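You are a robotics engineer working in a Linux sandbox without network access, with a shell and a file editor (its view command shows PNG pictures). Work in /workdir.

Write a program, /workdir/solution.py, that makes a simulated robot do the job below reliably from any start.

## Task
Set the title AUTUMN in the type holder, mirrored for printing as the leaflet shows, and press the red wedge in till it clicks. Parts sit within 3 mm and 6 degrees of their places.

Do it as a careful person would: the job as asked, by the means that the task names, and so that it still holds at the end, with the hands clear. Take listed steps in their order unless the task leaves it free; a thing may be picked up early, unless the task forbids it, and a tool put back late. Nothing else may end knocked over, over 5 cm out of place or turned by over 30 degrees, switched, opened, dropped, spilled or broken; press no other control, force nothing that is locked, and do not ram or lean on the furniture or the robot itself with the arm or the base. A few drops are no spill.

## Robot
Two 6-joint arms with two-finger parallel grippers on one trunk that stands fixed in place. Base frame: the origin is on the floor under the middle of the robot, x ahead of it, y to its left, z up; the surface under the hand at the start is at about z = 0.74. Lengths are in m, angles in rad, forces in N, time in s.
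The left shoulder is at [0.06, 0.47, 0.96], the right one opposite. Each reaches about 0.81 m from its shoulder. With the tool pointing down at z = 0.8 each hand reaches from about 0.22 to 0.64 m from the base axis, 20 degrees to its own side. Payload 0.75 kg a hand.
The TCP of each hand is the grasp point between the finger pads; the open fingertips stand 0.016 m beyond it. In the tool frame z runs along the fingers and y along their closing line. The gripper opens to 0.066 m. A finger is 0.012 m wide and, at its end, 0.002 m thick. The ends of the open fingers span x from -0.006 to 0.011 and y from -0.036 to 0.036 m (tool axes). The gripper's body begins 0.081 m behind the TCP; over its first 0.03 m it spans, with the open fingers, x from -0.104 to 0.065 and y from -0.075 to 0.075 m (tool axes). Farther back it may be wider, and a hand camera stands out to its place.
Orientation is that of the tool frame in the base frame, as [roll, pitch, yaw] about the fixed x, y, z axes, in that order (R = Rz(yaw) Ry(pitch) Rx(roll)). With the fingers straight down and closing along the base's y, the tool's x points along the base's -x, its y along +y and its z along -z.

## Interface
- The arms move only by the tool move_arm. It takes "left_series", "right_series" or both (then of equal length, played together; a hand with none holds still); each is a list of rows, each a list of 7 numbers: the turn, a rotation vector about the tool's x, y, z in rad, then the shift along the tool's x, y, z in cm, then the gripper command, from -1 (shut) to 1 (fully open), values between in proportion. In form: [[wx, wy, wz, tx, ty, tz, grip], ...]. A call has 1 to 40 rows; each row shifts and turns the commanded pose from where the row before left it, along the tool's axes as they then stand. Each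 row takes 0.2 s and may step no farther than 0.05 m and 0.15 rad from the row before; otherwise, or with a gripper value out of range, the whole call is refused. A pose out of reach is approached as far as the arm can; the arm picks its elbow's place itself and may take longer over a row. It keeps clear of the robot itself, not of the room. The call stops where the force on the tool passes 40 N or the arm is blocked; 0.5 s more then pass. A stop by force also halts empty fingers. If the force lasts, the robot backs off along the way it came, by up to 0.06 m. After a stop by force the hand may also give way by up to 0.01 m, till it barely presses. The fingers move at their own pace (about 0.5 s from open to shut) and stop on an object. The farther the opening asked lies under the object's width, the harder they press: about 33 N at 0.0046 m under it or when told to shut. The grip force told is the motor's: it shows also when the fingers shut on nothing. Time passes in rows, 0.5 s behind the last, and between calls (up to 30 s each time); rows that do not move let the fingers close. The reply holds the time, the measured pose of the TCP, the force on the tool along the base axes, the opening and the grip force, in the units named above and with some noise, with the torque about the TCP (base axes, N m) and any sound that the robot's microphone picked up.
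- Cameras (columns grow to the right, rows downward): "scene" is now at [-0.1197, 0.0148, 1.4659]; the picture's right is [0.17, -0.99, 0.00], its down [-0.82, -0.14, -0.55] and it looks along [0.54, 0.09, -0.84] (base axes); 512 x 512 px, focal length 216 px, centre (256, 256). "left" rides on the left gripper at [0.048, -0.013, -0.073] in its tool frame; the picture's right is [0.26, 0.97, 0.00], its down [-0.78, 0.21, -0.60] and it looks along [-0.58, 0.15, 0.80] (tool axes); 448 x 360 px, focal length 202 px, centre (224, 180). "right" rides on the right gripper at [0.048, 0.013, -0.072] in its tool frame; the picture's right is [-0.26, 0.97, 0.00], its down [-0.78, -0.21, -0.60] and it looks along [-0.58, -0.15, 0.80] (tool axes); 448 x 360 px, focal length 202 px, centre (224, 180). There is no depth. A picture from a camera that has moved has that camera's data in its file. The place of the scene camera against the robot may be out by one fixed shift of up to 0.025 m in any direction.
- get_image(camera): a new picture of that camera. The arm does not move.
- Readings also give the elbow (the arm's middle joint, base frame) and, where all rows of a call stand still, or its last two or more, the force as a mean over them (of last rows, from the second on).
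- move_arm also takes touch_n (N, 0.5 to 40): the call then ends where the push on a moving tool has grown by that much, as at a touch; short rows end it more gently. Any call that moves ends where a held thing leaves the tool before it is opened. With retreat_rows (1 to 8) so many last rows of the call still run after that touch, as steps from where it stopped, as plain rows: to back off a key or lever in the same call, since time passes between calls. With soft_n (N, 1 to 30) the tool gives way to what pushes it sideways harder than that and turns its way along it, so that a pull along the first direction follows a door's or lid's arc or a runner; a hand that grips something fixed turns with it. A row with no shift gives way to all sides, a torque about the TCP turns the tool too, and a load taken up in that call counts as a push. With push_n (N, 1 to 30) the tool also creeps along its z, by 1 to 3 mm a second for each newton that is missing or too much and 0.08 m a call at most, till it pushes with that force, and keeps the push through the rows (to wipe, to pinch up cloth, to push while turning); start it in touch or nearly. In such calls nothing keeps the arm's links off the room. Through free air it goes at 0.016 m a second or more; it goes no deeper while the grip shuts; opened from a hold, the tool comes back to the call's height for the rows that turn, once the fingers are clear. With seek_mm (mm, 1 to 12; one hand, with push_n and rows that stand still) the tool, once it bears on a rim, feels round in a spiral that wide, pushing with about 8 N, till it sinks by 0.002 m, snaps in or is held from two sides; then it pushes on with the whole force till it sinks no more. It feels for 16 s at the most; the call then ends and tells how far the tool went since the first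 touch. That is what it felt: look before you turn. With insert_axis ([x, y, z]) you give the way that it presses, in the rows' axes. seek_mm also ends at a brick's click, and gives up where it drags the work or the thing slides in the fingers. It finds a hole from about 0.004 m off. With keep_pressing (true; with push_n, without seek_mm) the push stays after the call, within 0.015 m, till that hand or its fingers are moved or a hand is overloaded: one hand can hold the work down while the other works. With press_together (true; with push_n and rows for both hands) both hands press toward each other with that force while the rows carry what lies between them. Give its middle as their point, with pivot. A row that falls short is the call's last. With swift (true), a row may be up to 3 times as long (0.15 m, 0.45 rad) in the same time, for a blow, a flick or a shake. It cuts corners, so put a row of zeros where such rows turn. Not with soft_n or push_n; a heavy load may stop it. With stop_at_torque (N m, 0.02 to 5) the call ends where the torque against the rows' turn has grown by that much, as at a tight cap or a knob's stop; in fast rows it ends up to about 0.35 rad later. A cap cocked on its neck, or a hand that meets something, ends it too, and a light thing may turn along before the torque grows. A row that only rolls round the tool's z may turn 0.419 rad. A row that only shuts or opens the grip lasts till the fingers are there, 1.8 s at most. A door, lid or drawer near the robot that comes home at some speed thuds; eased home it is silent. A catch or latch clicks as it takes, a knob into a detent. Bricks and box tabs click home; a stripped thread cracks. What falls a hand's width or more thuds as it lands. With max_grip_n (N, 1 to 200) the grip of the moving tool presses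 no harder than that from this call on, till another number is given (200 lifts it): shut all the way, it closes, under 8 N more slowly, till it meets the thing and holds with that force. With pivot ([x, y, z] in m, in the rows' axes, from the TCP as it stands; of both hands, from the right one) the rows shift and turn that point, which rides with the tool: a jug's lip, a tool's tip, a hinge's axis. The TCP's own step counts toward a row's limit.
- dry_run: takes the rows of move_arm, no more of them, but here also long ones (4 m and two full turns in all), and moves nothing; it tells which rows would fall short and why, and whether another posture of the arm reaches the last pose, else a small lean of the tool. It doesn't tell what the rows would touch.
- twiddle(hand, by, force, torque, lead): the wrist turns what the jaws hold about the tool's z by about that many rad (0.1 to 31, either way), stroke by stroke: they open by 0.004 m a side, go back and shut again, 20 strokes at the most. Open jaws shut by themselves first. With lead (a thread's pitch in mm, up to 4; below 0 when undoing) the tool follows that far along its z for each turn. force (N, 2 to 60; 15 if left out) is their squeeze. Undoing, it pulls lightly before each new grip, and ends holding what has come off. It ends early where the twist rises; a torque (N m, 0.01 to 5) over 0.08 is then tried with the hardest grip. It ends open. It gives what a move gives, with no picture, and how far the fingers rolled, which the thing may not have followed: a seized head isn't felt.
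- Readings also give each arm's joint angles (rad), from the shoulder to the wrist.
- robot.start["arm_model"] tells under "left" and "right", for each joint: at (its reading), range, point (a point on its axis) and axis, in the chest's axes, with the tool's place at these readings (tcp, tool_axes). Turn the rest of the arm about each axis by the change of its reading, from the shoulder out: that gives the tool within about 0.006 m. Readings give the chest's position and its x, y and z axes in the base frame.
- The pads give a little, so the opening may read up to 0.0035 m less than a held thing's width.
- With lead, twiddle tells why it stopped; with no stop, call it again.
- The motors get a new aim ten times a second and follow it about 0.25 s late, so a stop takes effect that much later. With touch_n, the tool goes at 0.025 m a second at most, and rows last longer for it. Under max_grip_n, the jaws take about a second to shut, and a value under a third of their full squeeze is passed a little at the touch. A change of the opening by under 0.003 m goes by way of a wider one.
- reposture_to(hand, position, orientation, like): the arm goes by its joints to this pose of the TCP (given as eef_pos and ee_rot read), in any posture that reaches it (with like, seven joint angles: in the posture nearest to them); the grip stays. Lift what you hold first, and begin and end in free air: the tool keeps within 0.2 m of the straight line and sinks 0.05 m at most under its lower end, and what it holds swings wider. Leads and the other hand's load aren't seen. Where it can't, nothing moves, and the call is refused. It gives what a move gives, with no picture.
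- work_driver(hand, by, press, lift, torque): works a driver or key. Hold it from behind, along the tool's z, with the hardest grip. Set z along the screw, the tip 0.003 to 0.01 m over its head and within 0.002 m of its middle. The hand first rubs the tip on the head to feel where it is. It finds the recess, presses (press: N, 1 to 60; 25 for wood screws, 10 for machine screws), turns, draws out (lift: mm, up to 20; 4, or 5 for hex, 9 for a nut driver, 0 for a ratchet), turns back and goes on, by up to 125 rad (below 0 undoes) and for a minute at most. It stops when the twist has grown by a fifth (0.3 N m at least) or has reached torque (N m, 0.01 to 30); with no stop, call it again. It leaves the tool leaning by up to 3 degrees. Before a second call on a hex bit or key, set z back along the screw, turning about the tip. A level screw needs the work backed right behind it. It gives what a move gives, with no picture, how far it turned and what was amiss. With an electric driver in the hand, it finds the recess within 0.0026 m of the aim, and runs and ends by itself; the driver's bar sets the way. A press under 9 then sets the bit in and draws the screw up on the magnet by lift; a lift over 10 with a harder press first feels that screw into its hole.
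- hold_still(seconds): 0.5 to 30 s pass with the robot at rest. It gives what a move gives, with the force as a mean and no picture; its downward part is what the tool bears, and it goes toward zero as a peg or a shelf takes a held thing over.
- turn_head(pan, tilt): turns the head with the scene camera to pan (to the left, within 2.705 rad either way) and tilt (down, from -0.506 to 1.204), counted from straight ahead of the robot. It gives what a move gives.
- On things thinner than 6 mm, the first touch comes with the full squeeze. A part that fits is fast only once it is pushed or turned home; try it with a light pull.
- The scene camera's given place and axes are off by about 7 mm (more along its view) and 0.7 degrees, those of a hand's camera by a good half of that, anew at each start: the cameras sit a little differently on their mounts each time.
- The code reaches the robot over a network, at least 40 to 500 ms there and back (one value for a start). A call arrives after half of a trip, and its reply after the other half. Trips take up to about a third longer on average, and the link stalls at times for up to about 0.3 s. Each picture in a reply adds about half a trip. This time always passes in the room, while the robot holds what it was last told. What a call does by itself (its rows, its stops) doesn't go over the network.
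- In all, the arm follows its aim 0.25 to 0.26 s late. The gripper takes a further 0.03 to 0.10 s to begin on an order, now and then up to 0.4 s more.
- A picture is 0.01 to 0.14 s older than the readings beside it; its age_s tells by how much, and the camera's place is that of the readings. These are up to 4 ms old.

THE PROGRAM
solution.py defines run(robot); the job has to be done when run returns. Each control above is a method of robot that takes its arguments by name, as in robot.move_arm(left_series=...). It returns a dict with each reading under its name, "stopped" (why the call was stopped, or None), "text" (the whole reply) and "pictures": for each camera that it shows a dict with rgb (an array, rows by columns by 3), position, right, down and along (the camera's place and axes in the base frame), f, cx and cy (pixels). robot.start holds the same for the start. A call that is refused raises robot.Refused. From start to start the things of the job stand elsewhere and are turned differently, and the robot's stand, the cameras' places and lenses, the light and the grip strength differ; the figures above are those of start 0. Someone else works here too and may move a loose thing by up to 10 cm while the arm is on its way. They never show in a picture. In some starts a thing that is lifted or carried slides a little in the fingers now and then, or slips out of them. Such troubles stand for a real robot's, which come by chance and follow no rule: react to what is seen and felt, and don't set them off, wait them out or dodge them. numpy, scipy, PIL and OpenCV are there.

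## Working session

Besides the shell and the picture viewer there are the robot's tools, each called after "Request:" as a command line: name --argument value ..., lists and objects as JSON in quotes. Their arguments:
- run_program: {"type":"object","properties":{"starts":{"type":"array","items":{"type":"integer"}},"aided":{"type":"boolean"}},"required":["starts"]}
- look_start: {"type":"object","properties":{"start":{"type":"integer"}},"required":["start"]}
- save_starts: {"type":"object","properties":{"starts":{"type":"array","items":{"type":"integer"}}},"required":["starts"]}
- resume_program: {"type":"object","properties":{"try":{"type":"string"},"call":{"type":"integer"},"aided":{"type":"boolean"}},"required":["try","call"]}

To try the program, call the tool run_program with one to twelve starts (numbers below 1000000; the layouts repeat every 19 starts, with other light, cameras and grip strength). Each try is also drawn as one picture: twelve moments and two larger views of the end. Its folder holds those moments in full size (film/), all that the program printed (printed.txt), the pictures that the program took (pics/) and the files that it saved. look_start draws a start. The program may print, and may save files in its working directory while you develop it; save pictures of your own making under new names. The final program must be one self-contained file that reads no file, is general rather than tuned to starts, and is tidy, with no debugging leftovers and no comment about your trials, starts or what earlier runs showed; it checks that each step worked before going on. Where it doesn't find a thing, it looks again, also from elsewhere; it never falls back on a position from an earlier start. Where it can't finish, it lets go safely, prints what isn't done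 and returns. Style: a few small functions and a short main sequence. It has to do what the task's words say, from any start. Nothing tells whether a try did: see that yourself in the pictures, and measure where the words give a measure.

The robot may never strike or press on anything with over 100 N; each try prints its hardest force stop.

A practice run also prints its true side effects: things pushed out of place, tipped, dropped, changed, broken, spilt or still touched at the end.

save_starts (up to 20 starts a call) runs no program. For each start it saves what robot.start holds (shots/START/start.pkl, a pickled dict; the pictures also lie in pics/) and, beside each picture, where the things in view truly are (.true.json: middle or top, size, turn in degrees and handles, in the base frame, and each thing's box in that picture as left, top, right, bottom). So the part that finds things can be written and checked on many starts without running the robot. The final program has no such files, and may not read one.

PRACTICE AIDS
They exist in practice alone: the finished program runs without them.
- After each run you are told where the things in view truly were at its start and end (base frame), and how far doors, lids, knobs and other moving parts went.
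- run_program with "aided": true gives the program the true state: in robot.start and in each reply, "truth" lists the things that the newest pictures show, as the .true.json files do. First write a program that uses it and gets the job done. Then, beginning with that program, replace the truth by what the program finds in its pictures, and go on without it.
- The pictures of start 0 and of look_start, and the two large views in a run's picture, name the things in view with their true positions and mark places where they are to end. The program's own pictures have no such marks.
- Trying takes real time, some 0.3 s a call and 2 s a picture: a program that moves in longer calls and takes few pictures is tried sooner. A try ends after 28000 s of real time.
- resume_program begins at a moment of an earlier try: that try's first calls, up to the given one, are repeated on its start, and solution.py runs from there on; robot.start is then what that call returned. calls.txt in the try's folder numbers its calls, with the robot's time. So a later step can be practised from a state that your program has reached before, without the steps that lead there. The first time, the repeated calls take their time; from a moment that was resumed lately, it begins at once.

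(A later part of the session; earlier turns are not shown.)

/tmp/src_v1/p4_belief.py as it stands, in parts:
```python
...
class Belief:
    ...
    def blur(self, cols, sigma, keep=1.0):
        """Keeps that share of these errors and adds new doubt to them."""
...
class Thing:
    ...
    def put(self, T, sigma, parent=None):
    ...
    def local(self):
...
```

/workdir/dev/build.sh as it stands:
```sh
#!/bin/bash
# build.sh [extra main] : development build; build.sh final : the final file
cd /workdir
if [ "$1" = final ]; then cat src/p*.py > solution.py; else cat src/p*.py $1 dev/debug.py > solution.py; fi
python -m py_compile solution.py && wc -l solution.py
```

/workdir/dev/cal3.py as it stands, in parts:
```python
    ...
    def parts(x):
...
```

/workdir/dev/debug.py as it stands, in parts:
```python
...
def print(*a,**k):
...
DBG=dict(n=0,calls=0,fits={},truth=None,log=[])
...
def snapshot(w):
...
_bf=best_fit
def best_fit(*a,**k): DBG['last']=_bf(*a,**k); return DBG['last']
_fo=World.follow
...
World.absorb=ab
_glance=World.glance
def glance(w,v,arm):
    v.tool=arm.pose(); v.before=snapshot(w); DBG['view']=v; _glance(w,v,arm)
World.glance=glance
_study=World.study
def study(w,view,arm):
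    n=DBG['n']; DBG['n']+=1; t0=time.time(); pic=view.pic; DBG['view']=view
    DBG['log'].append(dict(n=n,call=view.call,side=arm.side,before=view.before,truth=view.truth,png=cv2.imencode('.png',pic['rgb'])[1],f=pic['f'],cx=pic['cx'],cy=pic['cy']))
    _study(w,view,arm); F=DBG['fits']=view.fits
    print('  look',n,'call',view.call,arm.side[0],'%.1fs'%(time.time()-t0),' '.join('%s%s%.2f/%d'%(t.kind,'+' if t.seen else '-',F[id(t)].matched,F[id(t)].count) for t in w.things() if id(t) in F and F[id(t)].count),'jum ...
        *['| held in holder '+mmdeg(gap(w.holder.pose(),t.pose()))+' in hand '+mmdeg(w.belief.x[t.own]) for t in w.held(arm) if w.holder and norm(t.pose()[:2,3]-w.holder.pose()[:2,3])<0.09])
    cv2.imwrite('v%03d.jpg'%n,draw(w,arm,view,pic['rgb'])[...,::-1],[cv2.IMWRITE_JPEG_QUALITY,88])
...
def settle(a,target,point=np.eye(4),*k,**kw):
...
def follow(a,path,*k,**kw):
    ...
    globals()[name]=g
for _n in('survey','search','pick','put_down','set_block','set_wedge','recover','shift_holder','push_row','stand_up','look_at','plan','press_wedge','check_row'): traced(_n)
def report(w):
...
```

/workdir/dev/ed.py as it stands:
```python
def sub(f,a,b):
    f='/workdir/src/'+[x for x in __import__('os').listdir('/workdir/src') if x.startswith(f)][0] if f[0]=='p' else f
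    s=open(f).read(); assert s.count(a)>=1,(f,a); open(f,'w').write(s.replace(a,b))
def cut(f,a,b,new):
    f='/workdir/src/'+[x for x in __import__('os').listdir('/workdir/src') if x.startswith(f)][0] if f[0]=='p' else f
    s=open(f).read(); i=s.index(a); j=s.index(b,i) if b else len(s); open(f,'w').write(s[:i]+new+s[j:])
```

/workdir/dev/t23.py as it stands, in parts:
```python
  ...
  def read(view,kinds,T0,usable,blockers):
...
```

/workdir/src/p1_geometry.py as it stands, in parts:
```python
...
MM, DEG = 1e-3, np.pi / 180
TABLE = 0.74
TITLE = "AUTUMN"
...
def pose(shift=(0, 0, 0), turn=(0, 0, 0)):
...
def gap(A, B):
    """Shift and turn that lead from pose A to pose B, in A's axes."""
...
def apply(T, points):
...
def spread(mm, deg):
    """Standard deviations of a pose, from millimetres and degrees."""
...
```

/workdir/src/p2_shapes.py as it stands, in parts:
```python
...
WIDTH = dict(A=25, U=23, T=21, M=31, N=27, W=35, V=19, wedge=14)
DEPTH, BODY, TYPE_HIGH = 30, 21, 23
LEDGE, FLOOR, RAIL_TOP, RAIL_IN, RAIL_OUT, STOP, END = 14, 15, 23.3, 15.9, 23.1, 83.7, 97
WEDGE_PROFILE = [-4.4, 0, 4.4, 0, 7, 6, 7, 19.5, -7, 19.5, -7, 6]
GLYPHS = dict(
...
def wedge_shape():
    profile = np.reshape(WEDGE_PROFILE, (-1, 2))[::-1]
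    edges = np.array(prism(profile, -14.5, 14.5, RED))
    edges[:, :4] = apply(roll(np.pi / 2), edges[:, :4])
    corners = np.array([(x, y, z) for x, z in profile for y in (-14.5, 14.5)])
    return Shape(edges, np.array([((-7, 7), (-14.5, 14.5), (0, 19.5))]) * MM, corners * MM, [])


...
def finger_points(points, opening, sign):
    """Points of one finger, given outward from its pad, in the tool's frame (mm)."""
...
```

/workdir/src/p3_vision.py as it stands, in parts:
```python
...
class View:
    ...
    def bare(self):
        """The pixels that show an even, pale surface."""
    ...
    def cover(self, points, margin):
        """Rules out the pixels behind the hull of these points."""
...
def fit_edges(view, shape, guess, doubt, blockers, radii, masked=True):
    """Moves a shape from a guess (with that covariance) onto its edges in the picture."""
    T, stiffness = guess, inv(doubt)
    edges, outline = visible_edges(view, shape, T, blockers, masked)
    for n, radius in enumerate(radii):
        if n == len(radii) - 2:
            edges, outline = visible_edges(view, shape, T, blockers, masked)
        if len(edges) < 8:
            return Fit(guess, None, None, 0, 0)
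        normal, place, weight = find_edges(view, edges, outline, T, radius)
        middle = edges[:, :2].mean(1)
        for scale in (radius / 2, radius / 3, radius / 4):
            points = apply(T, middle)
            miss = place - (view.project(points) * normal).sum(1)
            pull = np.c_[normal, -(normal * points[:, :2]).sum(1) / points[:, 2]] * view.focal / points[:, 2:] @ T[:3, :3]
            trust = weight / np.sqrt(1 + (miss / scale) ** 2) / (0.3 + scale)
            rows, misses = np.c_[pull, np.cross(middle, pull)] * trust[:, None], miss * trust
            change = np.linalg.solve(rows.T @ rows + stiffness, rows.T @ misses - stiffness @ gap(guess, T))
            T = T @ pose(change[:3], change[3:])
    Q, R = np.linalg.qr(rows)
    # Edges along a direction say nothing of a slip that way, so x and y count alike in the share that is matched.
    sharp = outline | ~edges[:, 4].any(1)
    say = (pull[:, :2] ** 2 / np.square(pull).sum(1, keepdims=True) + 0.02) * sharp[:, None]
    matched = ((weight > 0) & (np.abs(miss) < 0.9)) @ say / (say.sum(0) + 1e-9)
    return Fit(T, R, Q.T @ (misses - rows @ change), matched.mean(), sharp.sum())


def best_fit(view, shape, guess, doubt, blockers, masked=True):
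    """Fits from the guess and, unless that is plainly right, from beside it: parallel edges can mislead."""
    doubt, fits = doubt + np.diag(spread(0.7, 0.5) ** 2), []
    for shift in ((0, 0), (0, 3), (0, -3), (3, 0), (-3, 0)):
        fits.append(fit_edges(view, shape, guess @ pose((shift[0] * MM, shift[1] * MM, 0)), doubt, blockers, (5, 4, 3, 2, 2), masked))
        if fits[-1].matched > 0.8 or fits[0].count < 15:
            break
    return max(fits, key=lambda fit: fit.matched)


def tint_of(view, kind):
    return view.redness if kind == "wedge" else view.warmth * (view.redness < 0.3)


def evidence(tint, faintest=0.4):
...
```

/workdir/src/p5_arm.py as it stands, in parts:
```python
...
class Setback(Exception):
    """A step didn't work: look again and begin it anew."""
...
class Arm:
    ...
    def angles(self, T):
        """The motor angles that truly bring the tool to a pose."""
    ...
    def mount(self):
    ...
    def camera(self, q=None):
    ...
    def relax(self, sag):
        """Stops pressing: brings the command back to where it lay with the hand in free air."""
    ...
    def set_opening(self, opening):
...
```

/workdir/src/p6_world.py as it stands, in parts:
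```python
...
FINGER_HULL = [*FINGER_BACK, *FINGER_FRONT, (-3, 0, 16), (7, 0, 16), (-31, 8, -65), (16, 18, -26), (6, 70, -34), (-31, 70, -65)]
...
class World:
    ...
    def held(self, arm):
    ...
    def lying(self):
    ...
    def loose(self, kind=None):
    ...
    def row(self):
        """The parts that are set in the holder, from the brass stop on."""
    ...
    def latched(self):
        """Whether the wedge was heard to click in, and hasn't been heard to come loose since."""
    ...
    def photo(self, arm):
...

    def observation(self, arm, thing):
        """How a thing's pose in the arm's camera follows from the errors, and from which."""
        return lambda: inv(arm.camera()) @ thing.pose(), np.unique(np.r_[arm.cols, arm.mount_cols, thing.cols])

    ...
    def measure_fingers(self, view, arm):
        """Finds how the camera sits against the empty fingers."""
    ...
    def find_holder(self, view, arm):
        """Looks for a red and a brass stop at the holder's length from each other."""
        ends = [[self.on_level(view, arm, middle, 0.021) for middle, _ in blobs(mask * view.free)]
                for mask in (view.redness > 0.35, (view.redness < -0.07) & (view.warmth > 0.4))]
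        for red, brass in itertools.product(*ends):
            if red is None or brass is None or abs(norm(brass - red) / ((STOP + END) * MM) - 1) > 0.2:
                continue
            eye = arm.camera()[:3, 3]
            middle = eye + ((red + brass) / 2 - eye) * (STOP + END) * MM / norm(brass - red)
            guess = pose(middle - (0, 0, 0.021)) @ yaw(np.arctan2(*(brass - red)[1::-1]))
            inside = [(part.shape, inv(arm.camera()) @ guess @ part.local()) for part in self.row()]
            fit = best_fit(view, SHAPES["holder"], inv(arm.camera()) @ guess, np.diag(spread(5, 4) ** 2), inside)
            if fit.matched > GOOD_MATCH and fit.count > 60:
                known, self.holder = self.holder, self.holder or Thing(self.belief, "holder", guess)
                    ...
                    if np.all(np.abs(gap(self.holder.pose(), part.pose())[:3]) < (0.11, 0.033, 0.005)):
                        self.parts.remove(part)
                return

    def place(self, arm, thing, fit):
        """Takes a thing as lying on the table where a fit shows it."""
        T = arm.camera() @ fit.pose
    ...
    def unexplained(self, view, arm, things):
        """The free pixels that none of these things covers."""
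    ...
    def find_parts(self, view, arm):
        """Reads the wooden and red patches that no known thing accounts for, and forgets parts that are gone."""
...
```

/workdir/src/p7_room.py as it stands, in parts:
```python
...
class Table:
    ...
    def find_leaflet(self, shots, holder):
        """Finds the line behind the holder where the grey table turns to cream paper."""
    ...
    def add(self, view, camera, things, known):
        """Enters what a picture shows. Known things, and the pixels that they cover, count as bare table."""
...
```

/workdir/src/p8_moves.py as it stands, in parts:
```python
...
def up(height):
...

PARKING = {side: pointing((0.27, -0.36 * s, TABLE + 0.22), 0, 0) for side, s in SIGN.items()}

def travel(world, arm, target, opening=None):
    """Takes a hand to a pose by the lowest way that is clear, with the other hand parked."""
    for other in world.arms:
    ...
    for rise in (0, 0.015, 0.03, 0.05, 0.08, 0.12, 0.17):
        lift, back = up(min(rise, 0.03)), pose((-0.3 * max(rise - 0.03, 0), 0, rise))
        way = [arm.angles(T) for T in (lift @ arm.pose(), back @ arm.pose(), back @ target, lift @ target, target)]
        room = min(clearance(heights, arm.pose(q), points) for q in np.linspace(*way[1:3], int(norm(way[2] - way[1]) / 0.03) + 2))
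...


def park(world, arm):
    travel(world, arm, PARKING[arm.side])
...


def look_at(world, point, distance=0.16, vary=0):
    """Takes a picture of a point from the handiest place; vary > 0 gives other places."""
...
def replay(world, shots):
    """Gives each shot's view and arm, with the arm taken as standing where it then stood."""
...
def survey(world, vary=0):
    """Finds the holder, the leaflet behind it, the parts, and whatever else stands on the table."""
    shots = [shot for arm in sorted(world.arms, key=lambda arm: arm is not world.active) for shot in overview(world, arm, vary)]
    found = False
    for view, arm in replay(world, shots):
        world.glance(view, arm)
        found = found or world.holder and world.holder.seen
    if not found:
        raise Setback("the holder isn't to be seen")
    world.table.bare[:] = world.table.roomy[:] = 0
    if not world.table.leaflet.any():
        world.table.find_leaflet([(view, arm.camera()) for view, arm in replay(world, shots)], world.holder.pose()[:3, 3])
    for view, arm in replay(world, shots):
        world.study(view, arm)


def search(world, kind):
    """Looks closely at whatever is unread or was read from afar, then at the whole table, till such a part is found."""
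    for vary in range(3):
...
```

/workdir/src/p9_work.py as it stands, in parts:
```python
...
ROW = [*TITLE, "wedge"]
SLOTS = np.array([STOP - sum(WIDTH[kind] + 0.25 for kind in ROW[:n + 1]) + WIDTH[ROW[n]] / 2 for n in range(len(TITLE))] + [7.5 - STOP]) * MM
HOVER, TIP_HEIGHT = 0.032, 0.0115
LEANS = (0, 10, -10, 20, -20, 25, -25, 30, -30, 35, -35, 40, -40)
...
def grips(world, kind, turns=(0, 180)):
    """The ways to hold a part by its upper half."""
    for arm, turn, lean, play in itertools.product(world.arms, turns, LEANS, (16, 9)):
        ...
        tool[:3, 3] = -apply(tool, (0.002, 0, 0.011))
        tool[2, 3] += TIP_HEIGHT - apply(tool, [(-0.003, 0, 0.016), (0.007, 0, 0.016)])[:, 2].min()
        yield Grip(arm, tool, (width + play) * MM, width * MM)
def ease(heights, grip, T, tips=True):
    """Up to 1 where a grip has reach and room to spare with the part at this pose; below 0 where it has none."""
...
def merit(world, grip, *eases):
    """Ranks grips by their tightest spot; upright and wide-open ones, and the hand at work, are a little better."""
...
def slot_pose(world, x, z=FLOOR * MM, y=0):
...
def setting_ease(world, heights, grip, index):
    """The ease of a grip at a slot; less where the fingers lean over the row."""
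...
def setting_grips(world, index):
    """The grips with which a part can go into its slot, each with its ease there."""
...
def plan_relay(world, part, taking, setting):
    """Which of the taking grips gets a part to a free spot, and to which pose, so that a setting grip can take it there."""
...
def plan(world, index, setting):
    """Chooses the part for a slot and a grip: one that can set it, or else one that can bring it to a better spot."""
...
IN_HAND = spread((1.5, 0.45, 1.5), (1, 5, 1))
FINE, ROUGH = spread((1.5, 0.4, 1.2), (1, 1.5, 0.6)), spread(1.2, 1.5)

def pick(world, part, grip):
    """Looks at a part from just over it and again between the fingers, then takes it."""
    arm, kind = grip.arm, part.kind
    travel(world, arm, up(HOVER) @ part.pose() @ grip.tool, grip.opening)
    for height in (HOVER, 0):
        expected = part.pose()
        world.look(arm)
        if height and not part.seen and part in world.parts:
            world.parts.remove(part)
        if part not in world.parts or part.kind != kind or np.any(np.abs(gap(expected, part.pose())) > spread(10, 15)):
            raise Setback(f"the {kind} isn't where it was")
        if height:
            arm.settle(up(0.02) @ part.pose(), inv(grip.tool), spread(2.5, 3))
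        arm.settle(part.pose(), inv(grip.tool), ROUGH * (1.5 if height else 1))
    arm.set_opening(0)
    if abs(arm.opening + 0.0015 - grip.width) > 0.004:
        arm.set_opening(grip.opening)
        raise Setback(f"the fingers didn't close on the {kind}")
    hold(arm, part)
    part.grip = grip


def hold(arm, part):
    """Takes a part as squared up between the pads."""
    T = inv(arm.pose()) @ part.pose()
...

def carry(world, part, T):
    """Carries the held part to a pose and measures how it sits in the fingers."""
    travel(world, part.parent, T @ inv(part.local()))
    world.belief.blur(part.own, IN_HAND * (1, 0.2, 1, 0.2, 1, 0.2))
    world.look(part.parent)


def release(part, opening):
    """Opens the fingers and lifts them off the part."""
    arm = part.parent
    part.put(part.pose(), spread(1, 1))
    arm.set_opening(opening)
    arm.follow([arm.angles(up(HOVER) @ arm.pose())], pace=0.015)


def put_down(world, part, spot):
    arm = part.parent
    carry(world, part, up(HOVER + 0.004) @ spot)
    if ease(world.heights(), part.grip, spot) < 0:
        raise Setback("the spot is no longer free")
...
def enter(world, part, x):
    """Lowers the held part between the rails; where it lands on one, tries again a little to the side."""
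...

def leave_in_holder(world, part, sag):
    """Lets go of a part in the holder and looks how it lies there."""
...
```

```bash
cd /workdir; ls runs; ls runs/017* | head -60; cat runs/017_start11/printed.txt | head -40; cat dev/vs.py; cat dev/rep.py
```

```text
002_start13
003_start0
004_start12
006_start126
007_start50
008_start18
008_start31
008_start58
008_start63
009_start0
009_start1
009_start17
010_start1
010_start12
010_start6
011_start6
012_start6
013_start6
014_start6
015_start1
015_start12
015_start6
016_start6
017_start1
017_start11
017_start12
017_start14
017_start2
017_start5
runs/017_start1:
calls.txt
film
film.png
log.pkl
map.png
pics
printed.txt
solution.py
trace.txt
v000.jpg
v001.jpg
v002.jpg
v003.jpg
v004.jpg
v005.jpg
v006.jpg
v007.jpg
v008.jpg
v009.jpg
v010.jpg
v011.jpg
v012.jpg
v013.jpg
v014.jpg
v015.jpg
v016.jpg
v017.jpg
v018.jpg
v019.jpg
v020.jpg
v021.jpg
v022.jpg
v023.jpg
v024.jpg
v025.jpg
v026.jpg
v027.jpg
v028.jpg
v029.jpg
v030.jpg
v031.jpg
v032.jpg
v033.jpg
v034.jpg
v035.jpg
v036.jpg
v037.jpg
v038.jpg
v039.jpg
v040.jpg
v041.jpg
v042.jpg
v043.jpg
v044.jpg
v045.jpg
v046.jpg
v047.jpg
v048.jpg
v049.jpg
!! call 292 ['heard: snap']
!! call 293 ['heard: pop']
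latched False row AUTUMNw done: calls 297 looks 72 real 466s
# vs.py run cols scale n...   overlay sheet ; prefix p for raw pictures
import sys,glob; sys.path.insert(0,'/workdir/dev')
from sheet import *
run=sys.argv[1]; ims=[]
P=sorted(glob.glob(f'/workdir/runs/{run}/pics/*.png'))
for n in sys.argv[4:]:
    f=P[int(n[1:])] if n[0]=='p' else f'/workdir/runs/{run}/v{int(n):03d}.jpg'
    im=cv2.imread(f)[...,::-1]
    ims.append(cv2.resize(im,(896,720),interpolation=cv2.INTER_CUBIC))
sheet(ims,'a.png',int(sys.argv[2]),float(sys.argv[3]),sys.argv[4:])
# replay of new-format logs
exec(open('/workdir/dev/lib.py').read())
import json
def loadlog(run): return pickle.load(open(f'/workdir/runs/{run}/log.pkl','rb'))
START={'left_eef_pos':[0.27,0.1,1.07],'left_ee_rot':[3.129,0,3.138],'left_grip_width':0.066,'right_eef_pos':[0.27,-0.1,1.07],'right_ee_rot':[3.129,0,3.138],'right_grip_width':0.066}
def restore(b,L=None):
    s=pickle.loads(b); w=World(FakeRobot(START)); w.belief.x,w.belief.P=s['x'].copy(),s['P'].copy()
    for a,d in zip(w.arms,s['arms']): vars(a).update(d)
    ts=[]; w.active=s.get('active') and w.arms[s['active']=='right']
    for d in s['things']:
        t=Thing.__new__(Thing); vars(t).update(d); t.belief=w.belief; ts.append(t)
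        if t.kind=='holder': w.holder=t
        else: w.parts.append(t)
    for t in ts:
        if getattr(t,'grip',None): t.grip=Grip(w.arms[t.grip[0]=='right'],*t.grip[1:])
        t.parent={None:None,'holder':w.holder,'left':w.arms[0],'right':w.arms[1]}[t.parent]
    if L is not None and 'table' in L: vars(w.table).update(leaflet=L['table']['leaflet'].astype(np.float32),roomy=L['table']['roomy'].copy(),bare=L['table']['bare'].copy())
    return w
def pic(e): return dict(rgb=cv2.imdecode(e['png'],1),f=e['f'],cx=e['cx'],cy=e['cy'])
def armof(w,e): return w.arms[e['side']=='right']
```

View /workdir/start0/pics/000_scene.png

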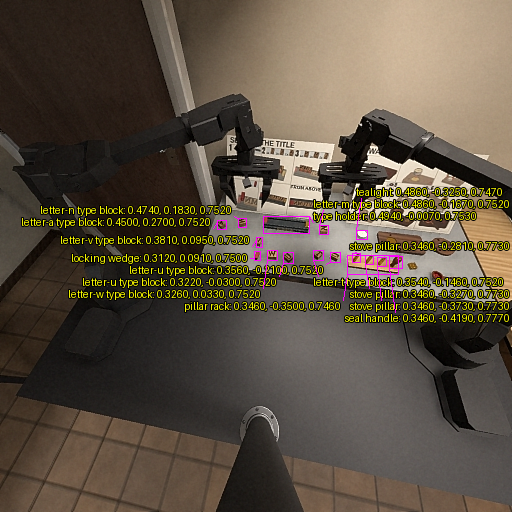

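```bash
cd /workdir; cp -r src src_bak2; cat > /tmp/e.py <<'EOF'
exec(open('dev/ed.py').read())
cut('p3','def best_fit(','def tint_of(','''def best_fit(view, shape, guess, doubt, blockers, masked=True):
    """Fits from the guess and, unless that is plainly right, from beside it: parallel edges can mislead."""
    doubt = doubt + np.diag(spread(0.7, 0.5) ** 2)
    best = fit_edges(view, shape, guess, doubt, blockers, (5, 4, 3, 2, 2), masked)
    for axis in (1, 0) if masked else (2, 0, 1):
        sigma, way = np.sqrt(doubt[axis, axis]), np.eye(3)[axis]
        if best.count >= 10 and (best.matched < 0.8 or sigma > 1.2 * MM):
            starts = [best.pose @ pose(way * (gap(best.pose, guess)[axis] + k * max(1.1 * sigma, 2 * MM))) for k in (-2, -1, 1, 2)]
            fits = [best] + [fit_edges(view, shape, start, doubt, blockers, (5, 4, 3, 2, 2), masked) for start in starts]
            best = max(fits, key=lambda fit: fit.matched - 0.01 * gap(guess, fit.pose) @ inv(doubt) @ gap(guess, fit.pose))
    return best


''')
sub('p3','np.square(pull).sum(1, keepdims=True) + 0.02)','(np.square(pull).sum(1, keepdims=True) + 1e-9) + 0.02)')
cut('p6','    def glance(','    def observation(','''    def mask_fingers(self, view, arm):
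        self.measure_fingers(view, arm)
        for s in (-1, 1):
            view.cover(apply(inv(arm.mount()), finger_points(FINGER_HULL, arm.opening, s) * MM), 3)

    def study(self, view, arm):
        """Brings all things and the table's map up to date with a picture. Parts come first: they are harder to mistake."""
        missed = [part for part in self.parts if not self.follow(view, arm, part)]
        if self.follow(view, arm, self.holder) or self.find_holder(view, arm):
            for part in missed:
                if part in self.parts:
                    self.follow(view, arm, part)
        self.find_parts(view, arm)
        known = view.free - self.unexplained(view, arm, [thing for thing in self.lying() if thing.seen])
        self.table.add(view, arm.camera(), self.lying(), known)

    def look(self, arm):
        view = self.photo(arm)
        self.mask_fingers(view, arm)
        self.study(view, arm)

''')
sub('p6','''                        self.parts.remove(part)
                return

''','''                        self.parts.remove(part)
                return self.holder.seen
        return False

''')
cut('p8','    found = False','def search(','''    for view, arm in replay(world, shots):
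        world.mask_fingers(view, arm)
        if not world.table.leaflet.any():
            world.find_holder(view, arm)
    if not world.holder:
        raise Setback("the holder isn't to be seen")
    if not world.table.leaflet.any():
        world.table.find_leaflet([(view, arm.camera()) for view, arm in replay(world, shots)], world.holder.pose()[:3, 3])
    world.table.bare[:] = world.table.roomy[:] = 0
    for view, arm in replay(world, shots):
        world.study(view, arm)


''')
sub('p9','''    """The ways to hold a part by its upper half."""''','''    """The ways to hold a part by its upper half. Narrow parts are held off their middle, clear of their neighbour in the row."""''')
sub('p9','''        tool[2, 3] += TIP_HEIGHT''','''        tool[0, 3] -= np.clip(12.5 - WIDTH[kind] / 2, 0, 4) * MM * (turn % 180 == 0)
        tool[2, 3] += TIP_HEIGHT''')
cut('p9','def pick(','def hold(','''def pick(world, part, grip):
    """Looks at a part from just over it and again between the fingers, then takes it, unless it has proved to lie otherwise."""
    arm, kind = grip.arm, part.kind
    travel(world, arm, up(HOVER) @ part.pose() @ grip.tool, grip.opening)
    for height in (HOVER, 0):
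        expected = part.pose()
        world.look(arm)
        if height and not part.seen and part in world.parts:
            world.parts.remove(part)
        if (part not in world.parts or part.kind != kind or np.any(np.abs(gap(expected, part.pose())) > spread(10, 15))
                or height and ease(world.heights(but=part), grip, part.pose(), part.pose()[2, 3] < TABLE + 0.01) < 0):
            return lift(arm, HOVER - height)
        if height:
            arm.settle(up(0.02) @ part.pose(), inv(grip.tool), spread(2.5, 3))
        arm.settle(part.pose(), inv(grip.tool), ROUGH * (1.5 if height else 1))
    arm.set_opening(0)
    if abs(arm.opening + 0.0015 - grip.width) > 0.004:
        arm.set_opening(grip.opening)
        raise Setback(f"the fingers didn't close on the {kind}")
    hold(arm, part)
    part.grip = grip


''')
cut('p9','def carry(','def put_down(','''def carry(world, part, T):
    """Carries the held part to a pose and measures how it sits in the fingers, where it may have slid."""
    travel(world, part.parent, T @ inv(part.local()))
    for slide in (1, 2):
        world.belief.blur(part.own, IN_HAND * (slide, 0.2, slide, 0.2, slide, 0.2))
        world.look(part.parent)
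        if part.seen:
            return


def release(part, opening):
    """Opens the fingers and lifts them off the part."""
    arm = part.parent
    part.put(part.pose(), spread(1, 1))
    arm.set_opening(opening)
    lift(arm)


''')
sub('p8','''def park(''','''def lift(arm, height=HOVER):
    arm.follow([arm.angles(up(height) @ arm.pose())], pace=0.015)


def park(''')
sub('p8','''PARKING = ''','''HOVER = 0.032
PARKING = ''')
sub('p8','''        lift, back = up(min(rise, 0.03))''','''        over, back = up(min(rise, 0.03))''')
sub('p8','(lift @ arm.pose(), back @ arm.pose(), back @ target, lift @ target, target)','(over @ arm.pose(), back @ arm.pose(), back @ target, over @ target, target)')
sub('p9','HOVER, TIP_HEIGHT = 0.032, 0.0115','TIP_HEIGHT = 0.0115')
cut('p9','def leave_in_holder(',None,'''def set_part(world, part, index):
    """Puts the held part into the holder, slides it up to the row, lets go and looks how it lies."""
    arm, is_block = part.parent, part.kind != "wedge"
    sag = enter(world, part, SLOTS[index] - 0.004 * is_block)
    arm.settle(slot_pose(world, SLOTS[index], (FLOOR + 2 - is_block) * MM), part.local(), spread((0.7, 1.2, 1.5), 1.5), 4)
    arm.relax(sag)
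    x = gap(world.holder.pose(), part.pose())[0]
    release(part, 0.04)
    part.put(pose((x, 0, FLOOR * MM)), spread((2, 0.7, 1), 1.5), world.holder)
    world.belief.blur(world.holder.own, spread((1.5, 1.5, 0), (0, 0, 0.7)))
    world.look(arm)
    check_seat(world, part, index)


def check_seat(world, part, index):
    """Makes sure that a part shows in its slot; if it sits badly, it counts as loose again."""
    for vary in range(3):
        if not part.seen:
            world.belief.blur(part.own, spread(2, 3))
            look_at(world, part.pose()[:3, 3], 0.16, vary)
    if not part.seen:
        world.parts.remove(part)
        raise Setback(f"the {part.kind} doesn't show in the holder")
    if np.any(np.abs(gap(pose((SLOTS[index], 0, FLOOR * MM)), part.local())) > spread((2.5, 2, 3), 6)):
        part.put(part.pose(), spread(1, 1))
        pick(world, part, part.grip)


def press_wedge(world, wedge):
    """Presses on the wedge with the shut fingertips, harder by steps, till it clicks."""
    heights, top = world.heights(), up(WEDGE_HIGH * MM - TIP_HEIGHT)
    ways = [grip._replace(tool=top @ grip.tool, opening=0) for grip in grips(world, "wedge", (90, 270))]
    grip = max(ways, key=lambda grip: merit(world, grip, ease(heights, grip, slot_pose(world, SLOTS[-1]), False)))
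    arm, point = grip.arm, inv(grip.tool)
    travel(world, arm, slot_pose(world, SLOTS[-1], FLOOR * MM + 0.02) @ grip.tool, 0.04)
    world.look(arm)
    check_seat(world, wedge, len(TITLE))
    arm.set_opening(0)
    x = wedge.local()[0, 3] - 0.001
    arm.settle(slot_pose(world, x, (FLOOR + 7) * MM), point, ROUGH)
    sag = arm.sag
    for _ in range(16):
        if not world.latched() and arm.reply[arm.side + "_wrist_force"][2] < 30:
            z = gap(world.holder.pose(), arm.pose() @ point)[2]
            arm.settle(slot_pose(world, x, z - 0.003), point, spread((1.2, 2, 0.7), 2), 1)
    arm.relax(sag)
    lift(arm)
    if not world.latched():
        raise Setback("the wedge didn't click")


# ---------------------------------------------------------------- the job

def advance(world):
    """Does the next thing toward filling the first empty slot: find a part, take it, move it to a better spot, or set it."""
    index = len(world.row())
    if index == len(ROW):
        return press_wedge(world, world.row()[-1])
    setting = setting_grips(world, index)
    part = next((part for part in world.parts if isinstance(part.parent, Arm)), None)
    if not part:
        if not world.loose(ROW[index]):
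            return search(world, ROW[index])
        return pick(world, *plan(world, index, setting))
    if setting_ease(world, world.heights(), part.grip, index) > 0.4 * max(value for value, _ in setting):
        return set_part(world, part, index)
    value, _, spot = plan_relay(world, part, [(1, part.grip)], setting)
    if value <= 0:
        raise Setback(f"there is no free spot for the {part.kind}")
    put_down(world, part, spot)


def recover(world):
    """Forgets a part that has left the fingers, and lifts the hand."""
    arm = world.active
    for part in world.held(arm):
        if arm.opening < part.grip.width - 0.006:
            world.parts.remove(part)
    lift(arm)


def is_done(world):
    return len(world.row()) == len(ROW) and world.latched()


def work(world):
    """Goes on till the job is done or has long been stuck. After a setback it looks over the whole table anew."""
    furthest, stuck, setbacks, fresh = 0, 0, 0, False
    while not is_done(world) and stuck < 20:
        try:
            if not fresh:
                if setbacks:
                    recover(world)
                survey(world, setbacks % 3)
            fresh = True
            advance(world)
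        except Setback as trouble:
            print(f"Setback: {trouble}.")
            fresh, setbacks, stuck = False, setbacks + 1, stuck + 1
        stuck = 0 if len(world.row()) > furthest else stuck + 1
        furthest = max(furthest, len(world.row()))


def run(robot):
    world = World(robot)
    work(world)
    park(world, world.active)
''')
sub('p2','WEDGE_PROFILE = [-4.4, 0, 4.4, 0, 7, 6, 7, 19.5, -7, 19.5, -7, 6]','WEDGE_PROFILE = [-4.4, 0, 4.4, 0, 7, 6, 7, WEDGE_HIGH, -7, WEDGE_HIGH, -7, 6]')
sub('p2','DEPTH, BODY, TYPE_HIGH = 30, 21, 23','DEPTH, BODY, TYPE_HIGH, WEDGE_HIGH = 30, 21, 23, 19.5')
sub('p2','(0, 19.5))]) * MM','(0, WEDGE_HIGH))]) * MM')
d='/workdir/dev/debug.py'
cut(d,'_glance=World.glance','_study=World.study','')
sub(d,'''n=DBG['n']; DBG['n']+=1; t0=time.time(); pic=view.pic; DBG['view']=view''','''n=DBG['n']; DBG['n']+=1; t0=time.time(); pic=view.pic; DBG['view']=view; view.tool=arm.pose(); view.before=snapshot(w)''')
sub(d,"'set_block','set_wedge',","'set_part','check_seat',")
sub(d,'''_study=World.study''','''_mf=World.mask_fingers
def mf(w,v,arm): DBG['view']=v; _mf(w,v,arm)
World.mask_fingers=mf
_study=World.study''')
EOF
python /tmp/e.py && dev/build.sh; cat dev/lib.py; cat dev/t18.py; cat dev/t20.py
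```

```text
1384 solution.py
import sys,glob,pickle,time
sys.path.insert(0,'/workdir/dev')
from sheet import *
for f in sorted(glob.glob('/workdir/src/p*.py')): exec(compile(open(f).read(),f,'exec'))
np.set_printoptions(suppress=True,linewidth=200,precision=3)
class FakeRobot:
    def __init__(s,start): s.start=start
def draw(w,arm,view,rgb,s=2):
    o=cv2.resize(np.ascontiguousarray((255*(rgb/255.)**0.7).astype(np.uint8)),None,fx=s,fy=s,interpolation=cv2.INTER_CUBIC)
    c,_=cv2.findContours(cv2.resize(view.free,None,fx=s,fy=s,interpolation=0),cv2.RETR_LIST,cv2.CHAIN_APPROX_SIMPLE); cv2.drawContours(o,c,-1,(0,0,255),1)
    for t in w.things():
        T=inv(arm.camera())@t.pose()
        e,ol=visible_edges(view,t.shape,T,w.blockers(arm,t),t.parent is not arm)
        for p in view.project(apply(T,e[:,:2].mean(1))): cv2.circle(o,tuple(int(x) for x in ((p+.5)*s-.5)*16),16,(0,255,0) if t.seen else (255,0,255),-1,cv2.LINE_AA,4)
        if len(e):
            p=view.project(T[:3,3])*s; f=getattr(t,'fit',None)
            cv2.putText(o,t.kind+(' %.2f'%f.matched if f else ''),(int(p[0])+20,int(p[1])-20),0,0.6,(255,255,0),2)
    return o
def report(w,truth):
    for t in w.things():
        T=t.pose(); nm='type holder' if t.kind=='holder' else 'locking wedge' if t.kind=='wedge' else f'letter-{t.kind.lower()} type block'
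        c=[x for x in truth if x['name']==nm]
        if not c: print('  ',t.kind,T[:3,3],'not in truth'); continue
        c=min(c,key=lambda x:norm(T[:2,3]-x['centre'][:2])); a=(np.degrees(np.arctan2(T[1,0],T[0,0]))-c['yaw']+180)%360-180
        print('  ',t.kind,T[:3,3],'err mm',((T[:2,3]-c['centre'][:2])*1e3).round(1),'deg %.1f'%a,'clar %d'%t.clarity)
# true camera pose per look (from truth + edge fits): writes dev/cam_RUN.pkl
exec(open('/workdir/dev/rep.py').read())
from scipy.optimize import least_squares
def tpose(t):
    k='holder' if t['name']=='type holder' else 'wedge' if t['name']=='locking wedge' else t['name'][7].upper() if 'type block' in t['name'] else None
    if not k or t.get('tilt',0)>3: return None
    z=t['centre'][2]-{'holder':0.013,'wedge':0.00975}.get(k,0.0115)
    if abs(z-0.74)>0.002: return None
    return k,pose((*t['centre'][:2],0.74))@yaw(t['yaw']*DEG)
for run in sys.argv[1:]:
  L=loadlog(run); wend=restore(L['end']); out=[]
  for e in L['log'][:125]:
    n=e['n']; w=restore(e['before'],L); a=armof(w,e); v=View(pic(e)); ae=armof(wend,e)
    for s in (-1,1): v.cover(apply(inv(ae.mount()),finger_points(FINGER_HULL,a.opening,s)*MM),3)
    things=[p for p in map(tpose,e['truth'] or []) if p]
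    cam=ae.camera(a.q); best=None
    extra=[(t.shape,inv(a.camera())@t.pose()) for t in w.things() if t.parent]
    for sh in [(0,0,0)]+list(grid((-7,0,7),(-7,0,7),(-6,6))):
        C=pose(np.array(sh)*MM)@cam
        for it in range(2):
            F=[]
            for k,T in things:
                f=fit_edges(v,SHAPES[k],inv(C)@T,np.diag(spread(3,1.5)**2),extra+[(SHAPES[k2],inv(C)@T2) for k2,T2 in things if T2 is not T],(6,4,3,2,2) if it==0 else (3,2,2))
                if f.count>20: F.append((k,T,f))
            G=[x for x in F if x[2].matched>0.7]
            if not G: break
            W=[np.linalg.cholesky(inv(f.rows@np.diag(spread(0.4,0.5)**2)@f.rows.T+np.eye(6))).T for k,T,f in G]
            r=least_squares(lambda x: np.concatenate([w_@f.rows@gap(inv(C@pose(x[:3],x[3:]))@T,f.pose) for (k,T,f),w_ in zip(G,W)]+[x/spread(10,3)]),np.zeros(6),loss='soft_l1',x_scale=1e-3)
            C=C@pose(r.x[:3],r.x[3:])
        if not G: continue
        sc=sum(f.matched*f.count for k,T,f in F)/sum(f.count for k,T,f in F)
        if best is None or sc>best[0]: best=(sc,C,r.jac,len(G),r.cost)
        if sc>0.8: break
    if best and best[0]>0.7:
        out.append(dict(n=n,side=a.side,q=a.q,aim=a.aim,cam=best[1],jac=best[2],k=best[3],mount=ae.mount(),held=bool(w.held(a)),cost=best[4],model=cam))
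  pickle.dump(out,open(f'dev/cam_{run}.pkl','wb')); print(run,len(out),flush=True)
exec(open('/workdir/dev/rep.py').read())
run=sys.argv[1]; D={d['n']:d for d in pickle.load(open(f'dev/cam_{run}.pkl','rb'))}; L=loadlog(run)
for n in map(int,sys.argv[2:]):
    e=L['log'][n]; w=restore(e['before'],L); a=armof(w,e); d=D.get(n)
    x=w.belief.x[a.cols]; sd=np.sqrt(np.diag(w.belief.P))[a.cols]
    print(n,a.side,'cam err',d and ((a.camera()-d['cam'])[:3,3]*1e3).round(1),d and (cv2.Rodrigues(a.camera()[:3,:3]@d['cam'][:3,:3].T)[0].ravel()/DEG).round(1),'joints',(x[:6]/DEG).round(1),'base',(x[6:12]/spread(1,1)).round(1),'wob',(x[18:]/spread(1,1)).round(1),'mount',(w.belief.x[a.mount_cols]/spread(1,1)).round(1))
    s=''
    for t in w.things():
        T=t.pose(); nm='type holder' if t.kind=='holder' else 'locking wedge' if t.kind=='wedge' else f'letter-{t.kind.lower()} type block'
        c=[x for x in e['truth'] or [] if x['name']==nm]
        if c and not t.parent:
            c=min(c,key=lambda x:norm(T[:2,3]-x['centre'][:2])); s+=' %s%s'%(t.kind,((T[:2,3]-c['centre'][:2])*1e3).round().astype(int))
    print('      ',s)
    g,_,dd=w.belief.expect(*w.observation(a,w.holder)) if w.holder else (0,0,np.eye(6)); print('       holder doubt',(np.sqrt(np.diag(dd))/spread(1,1)).round(1))
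```

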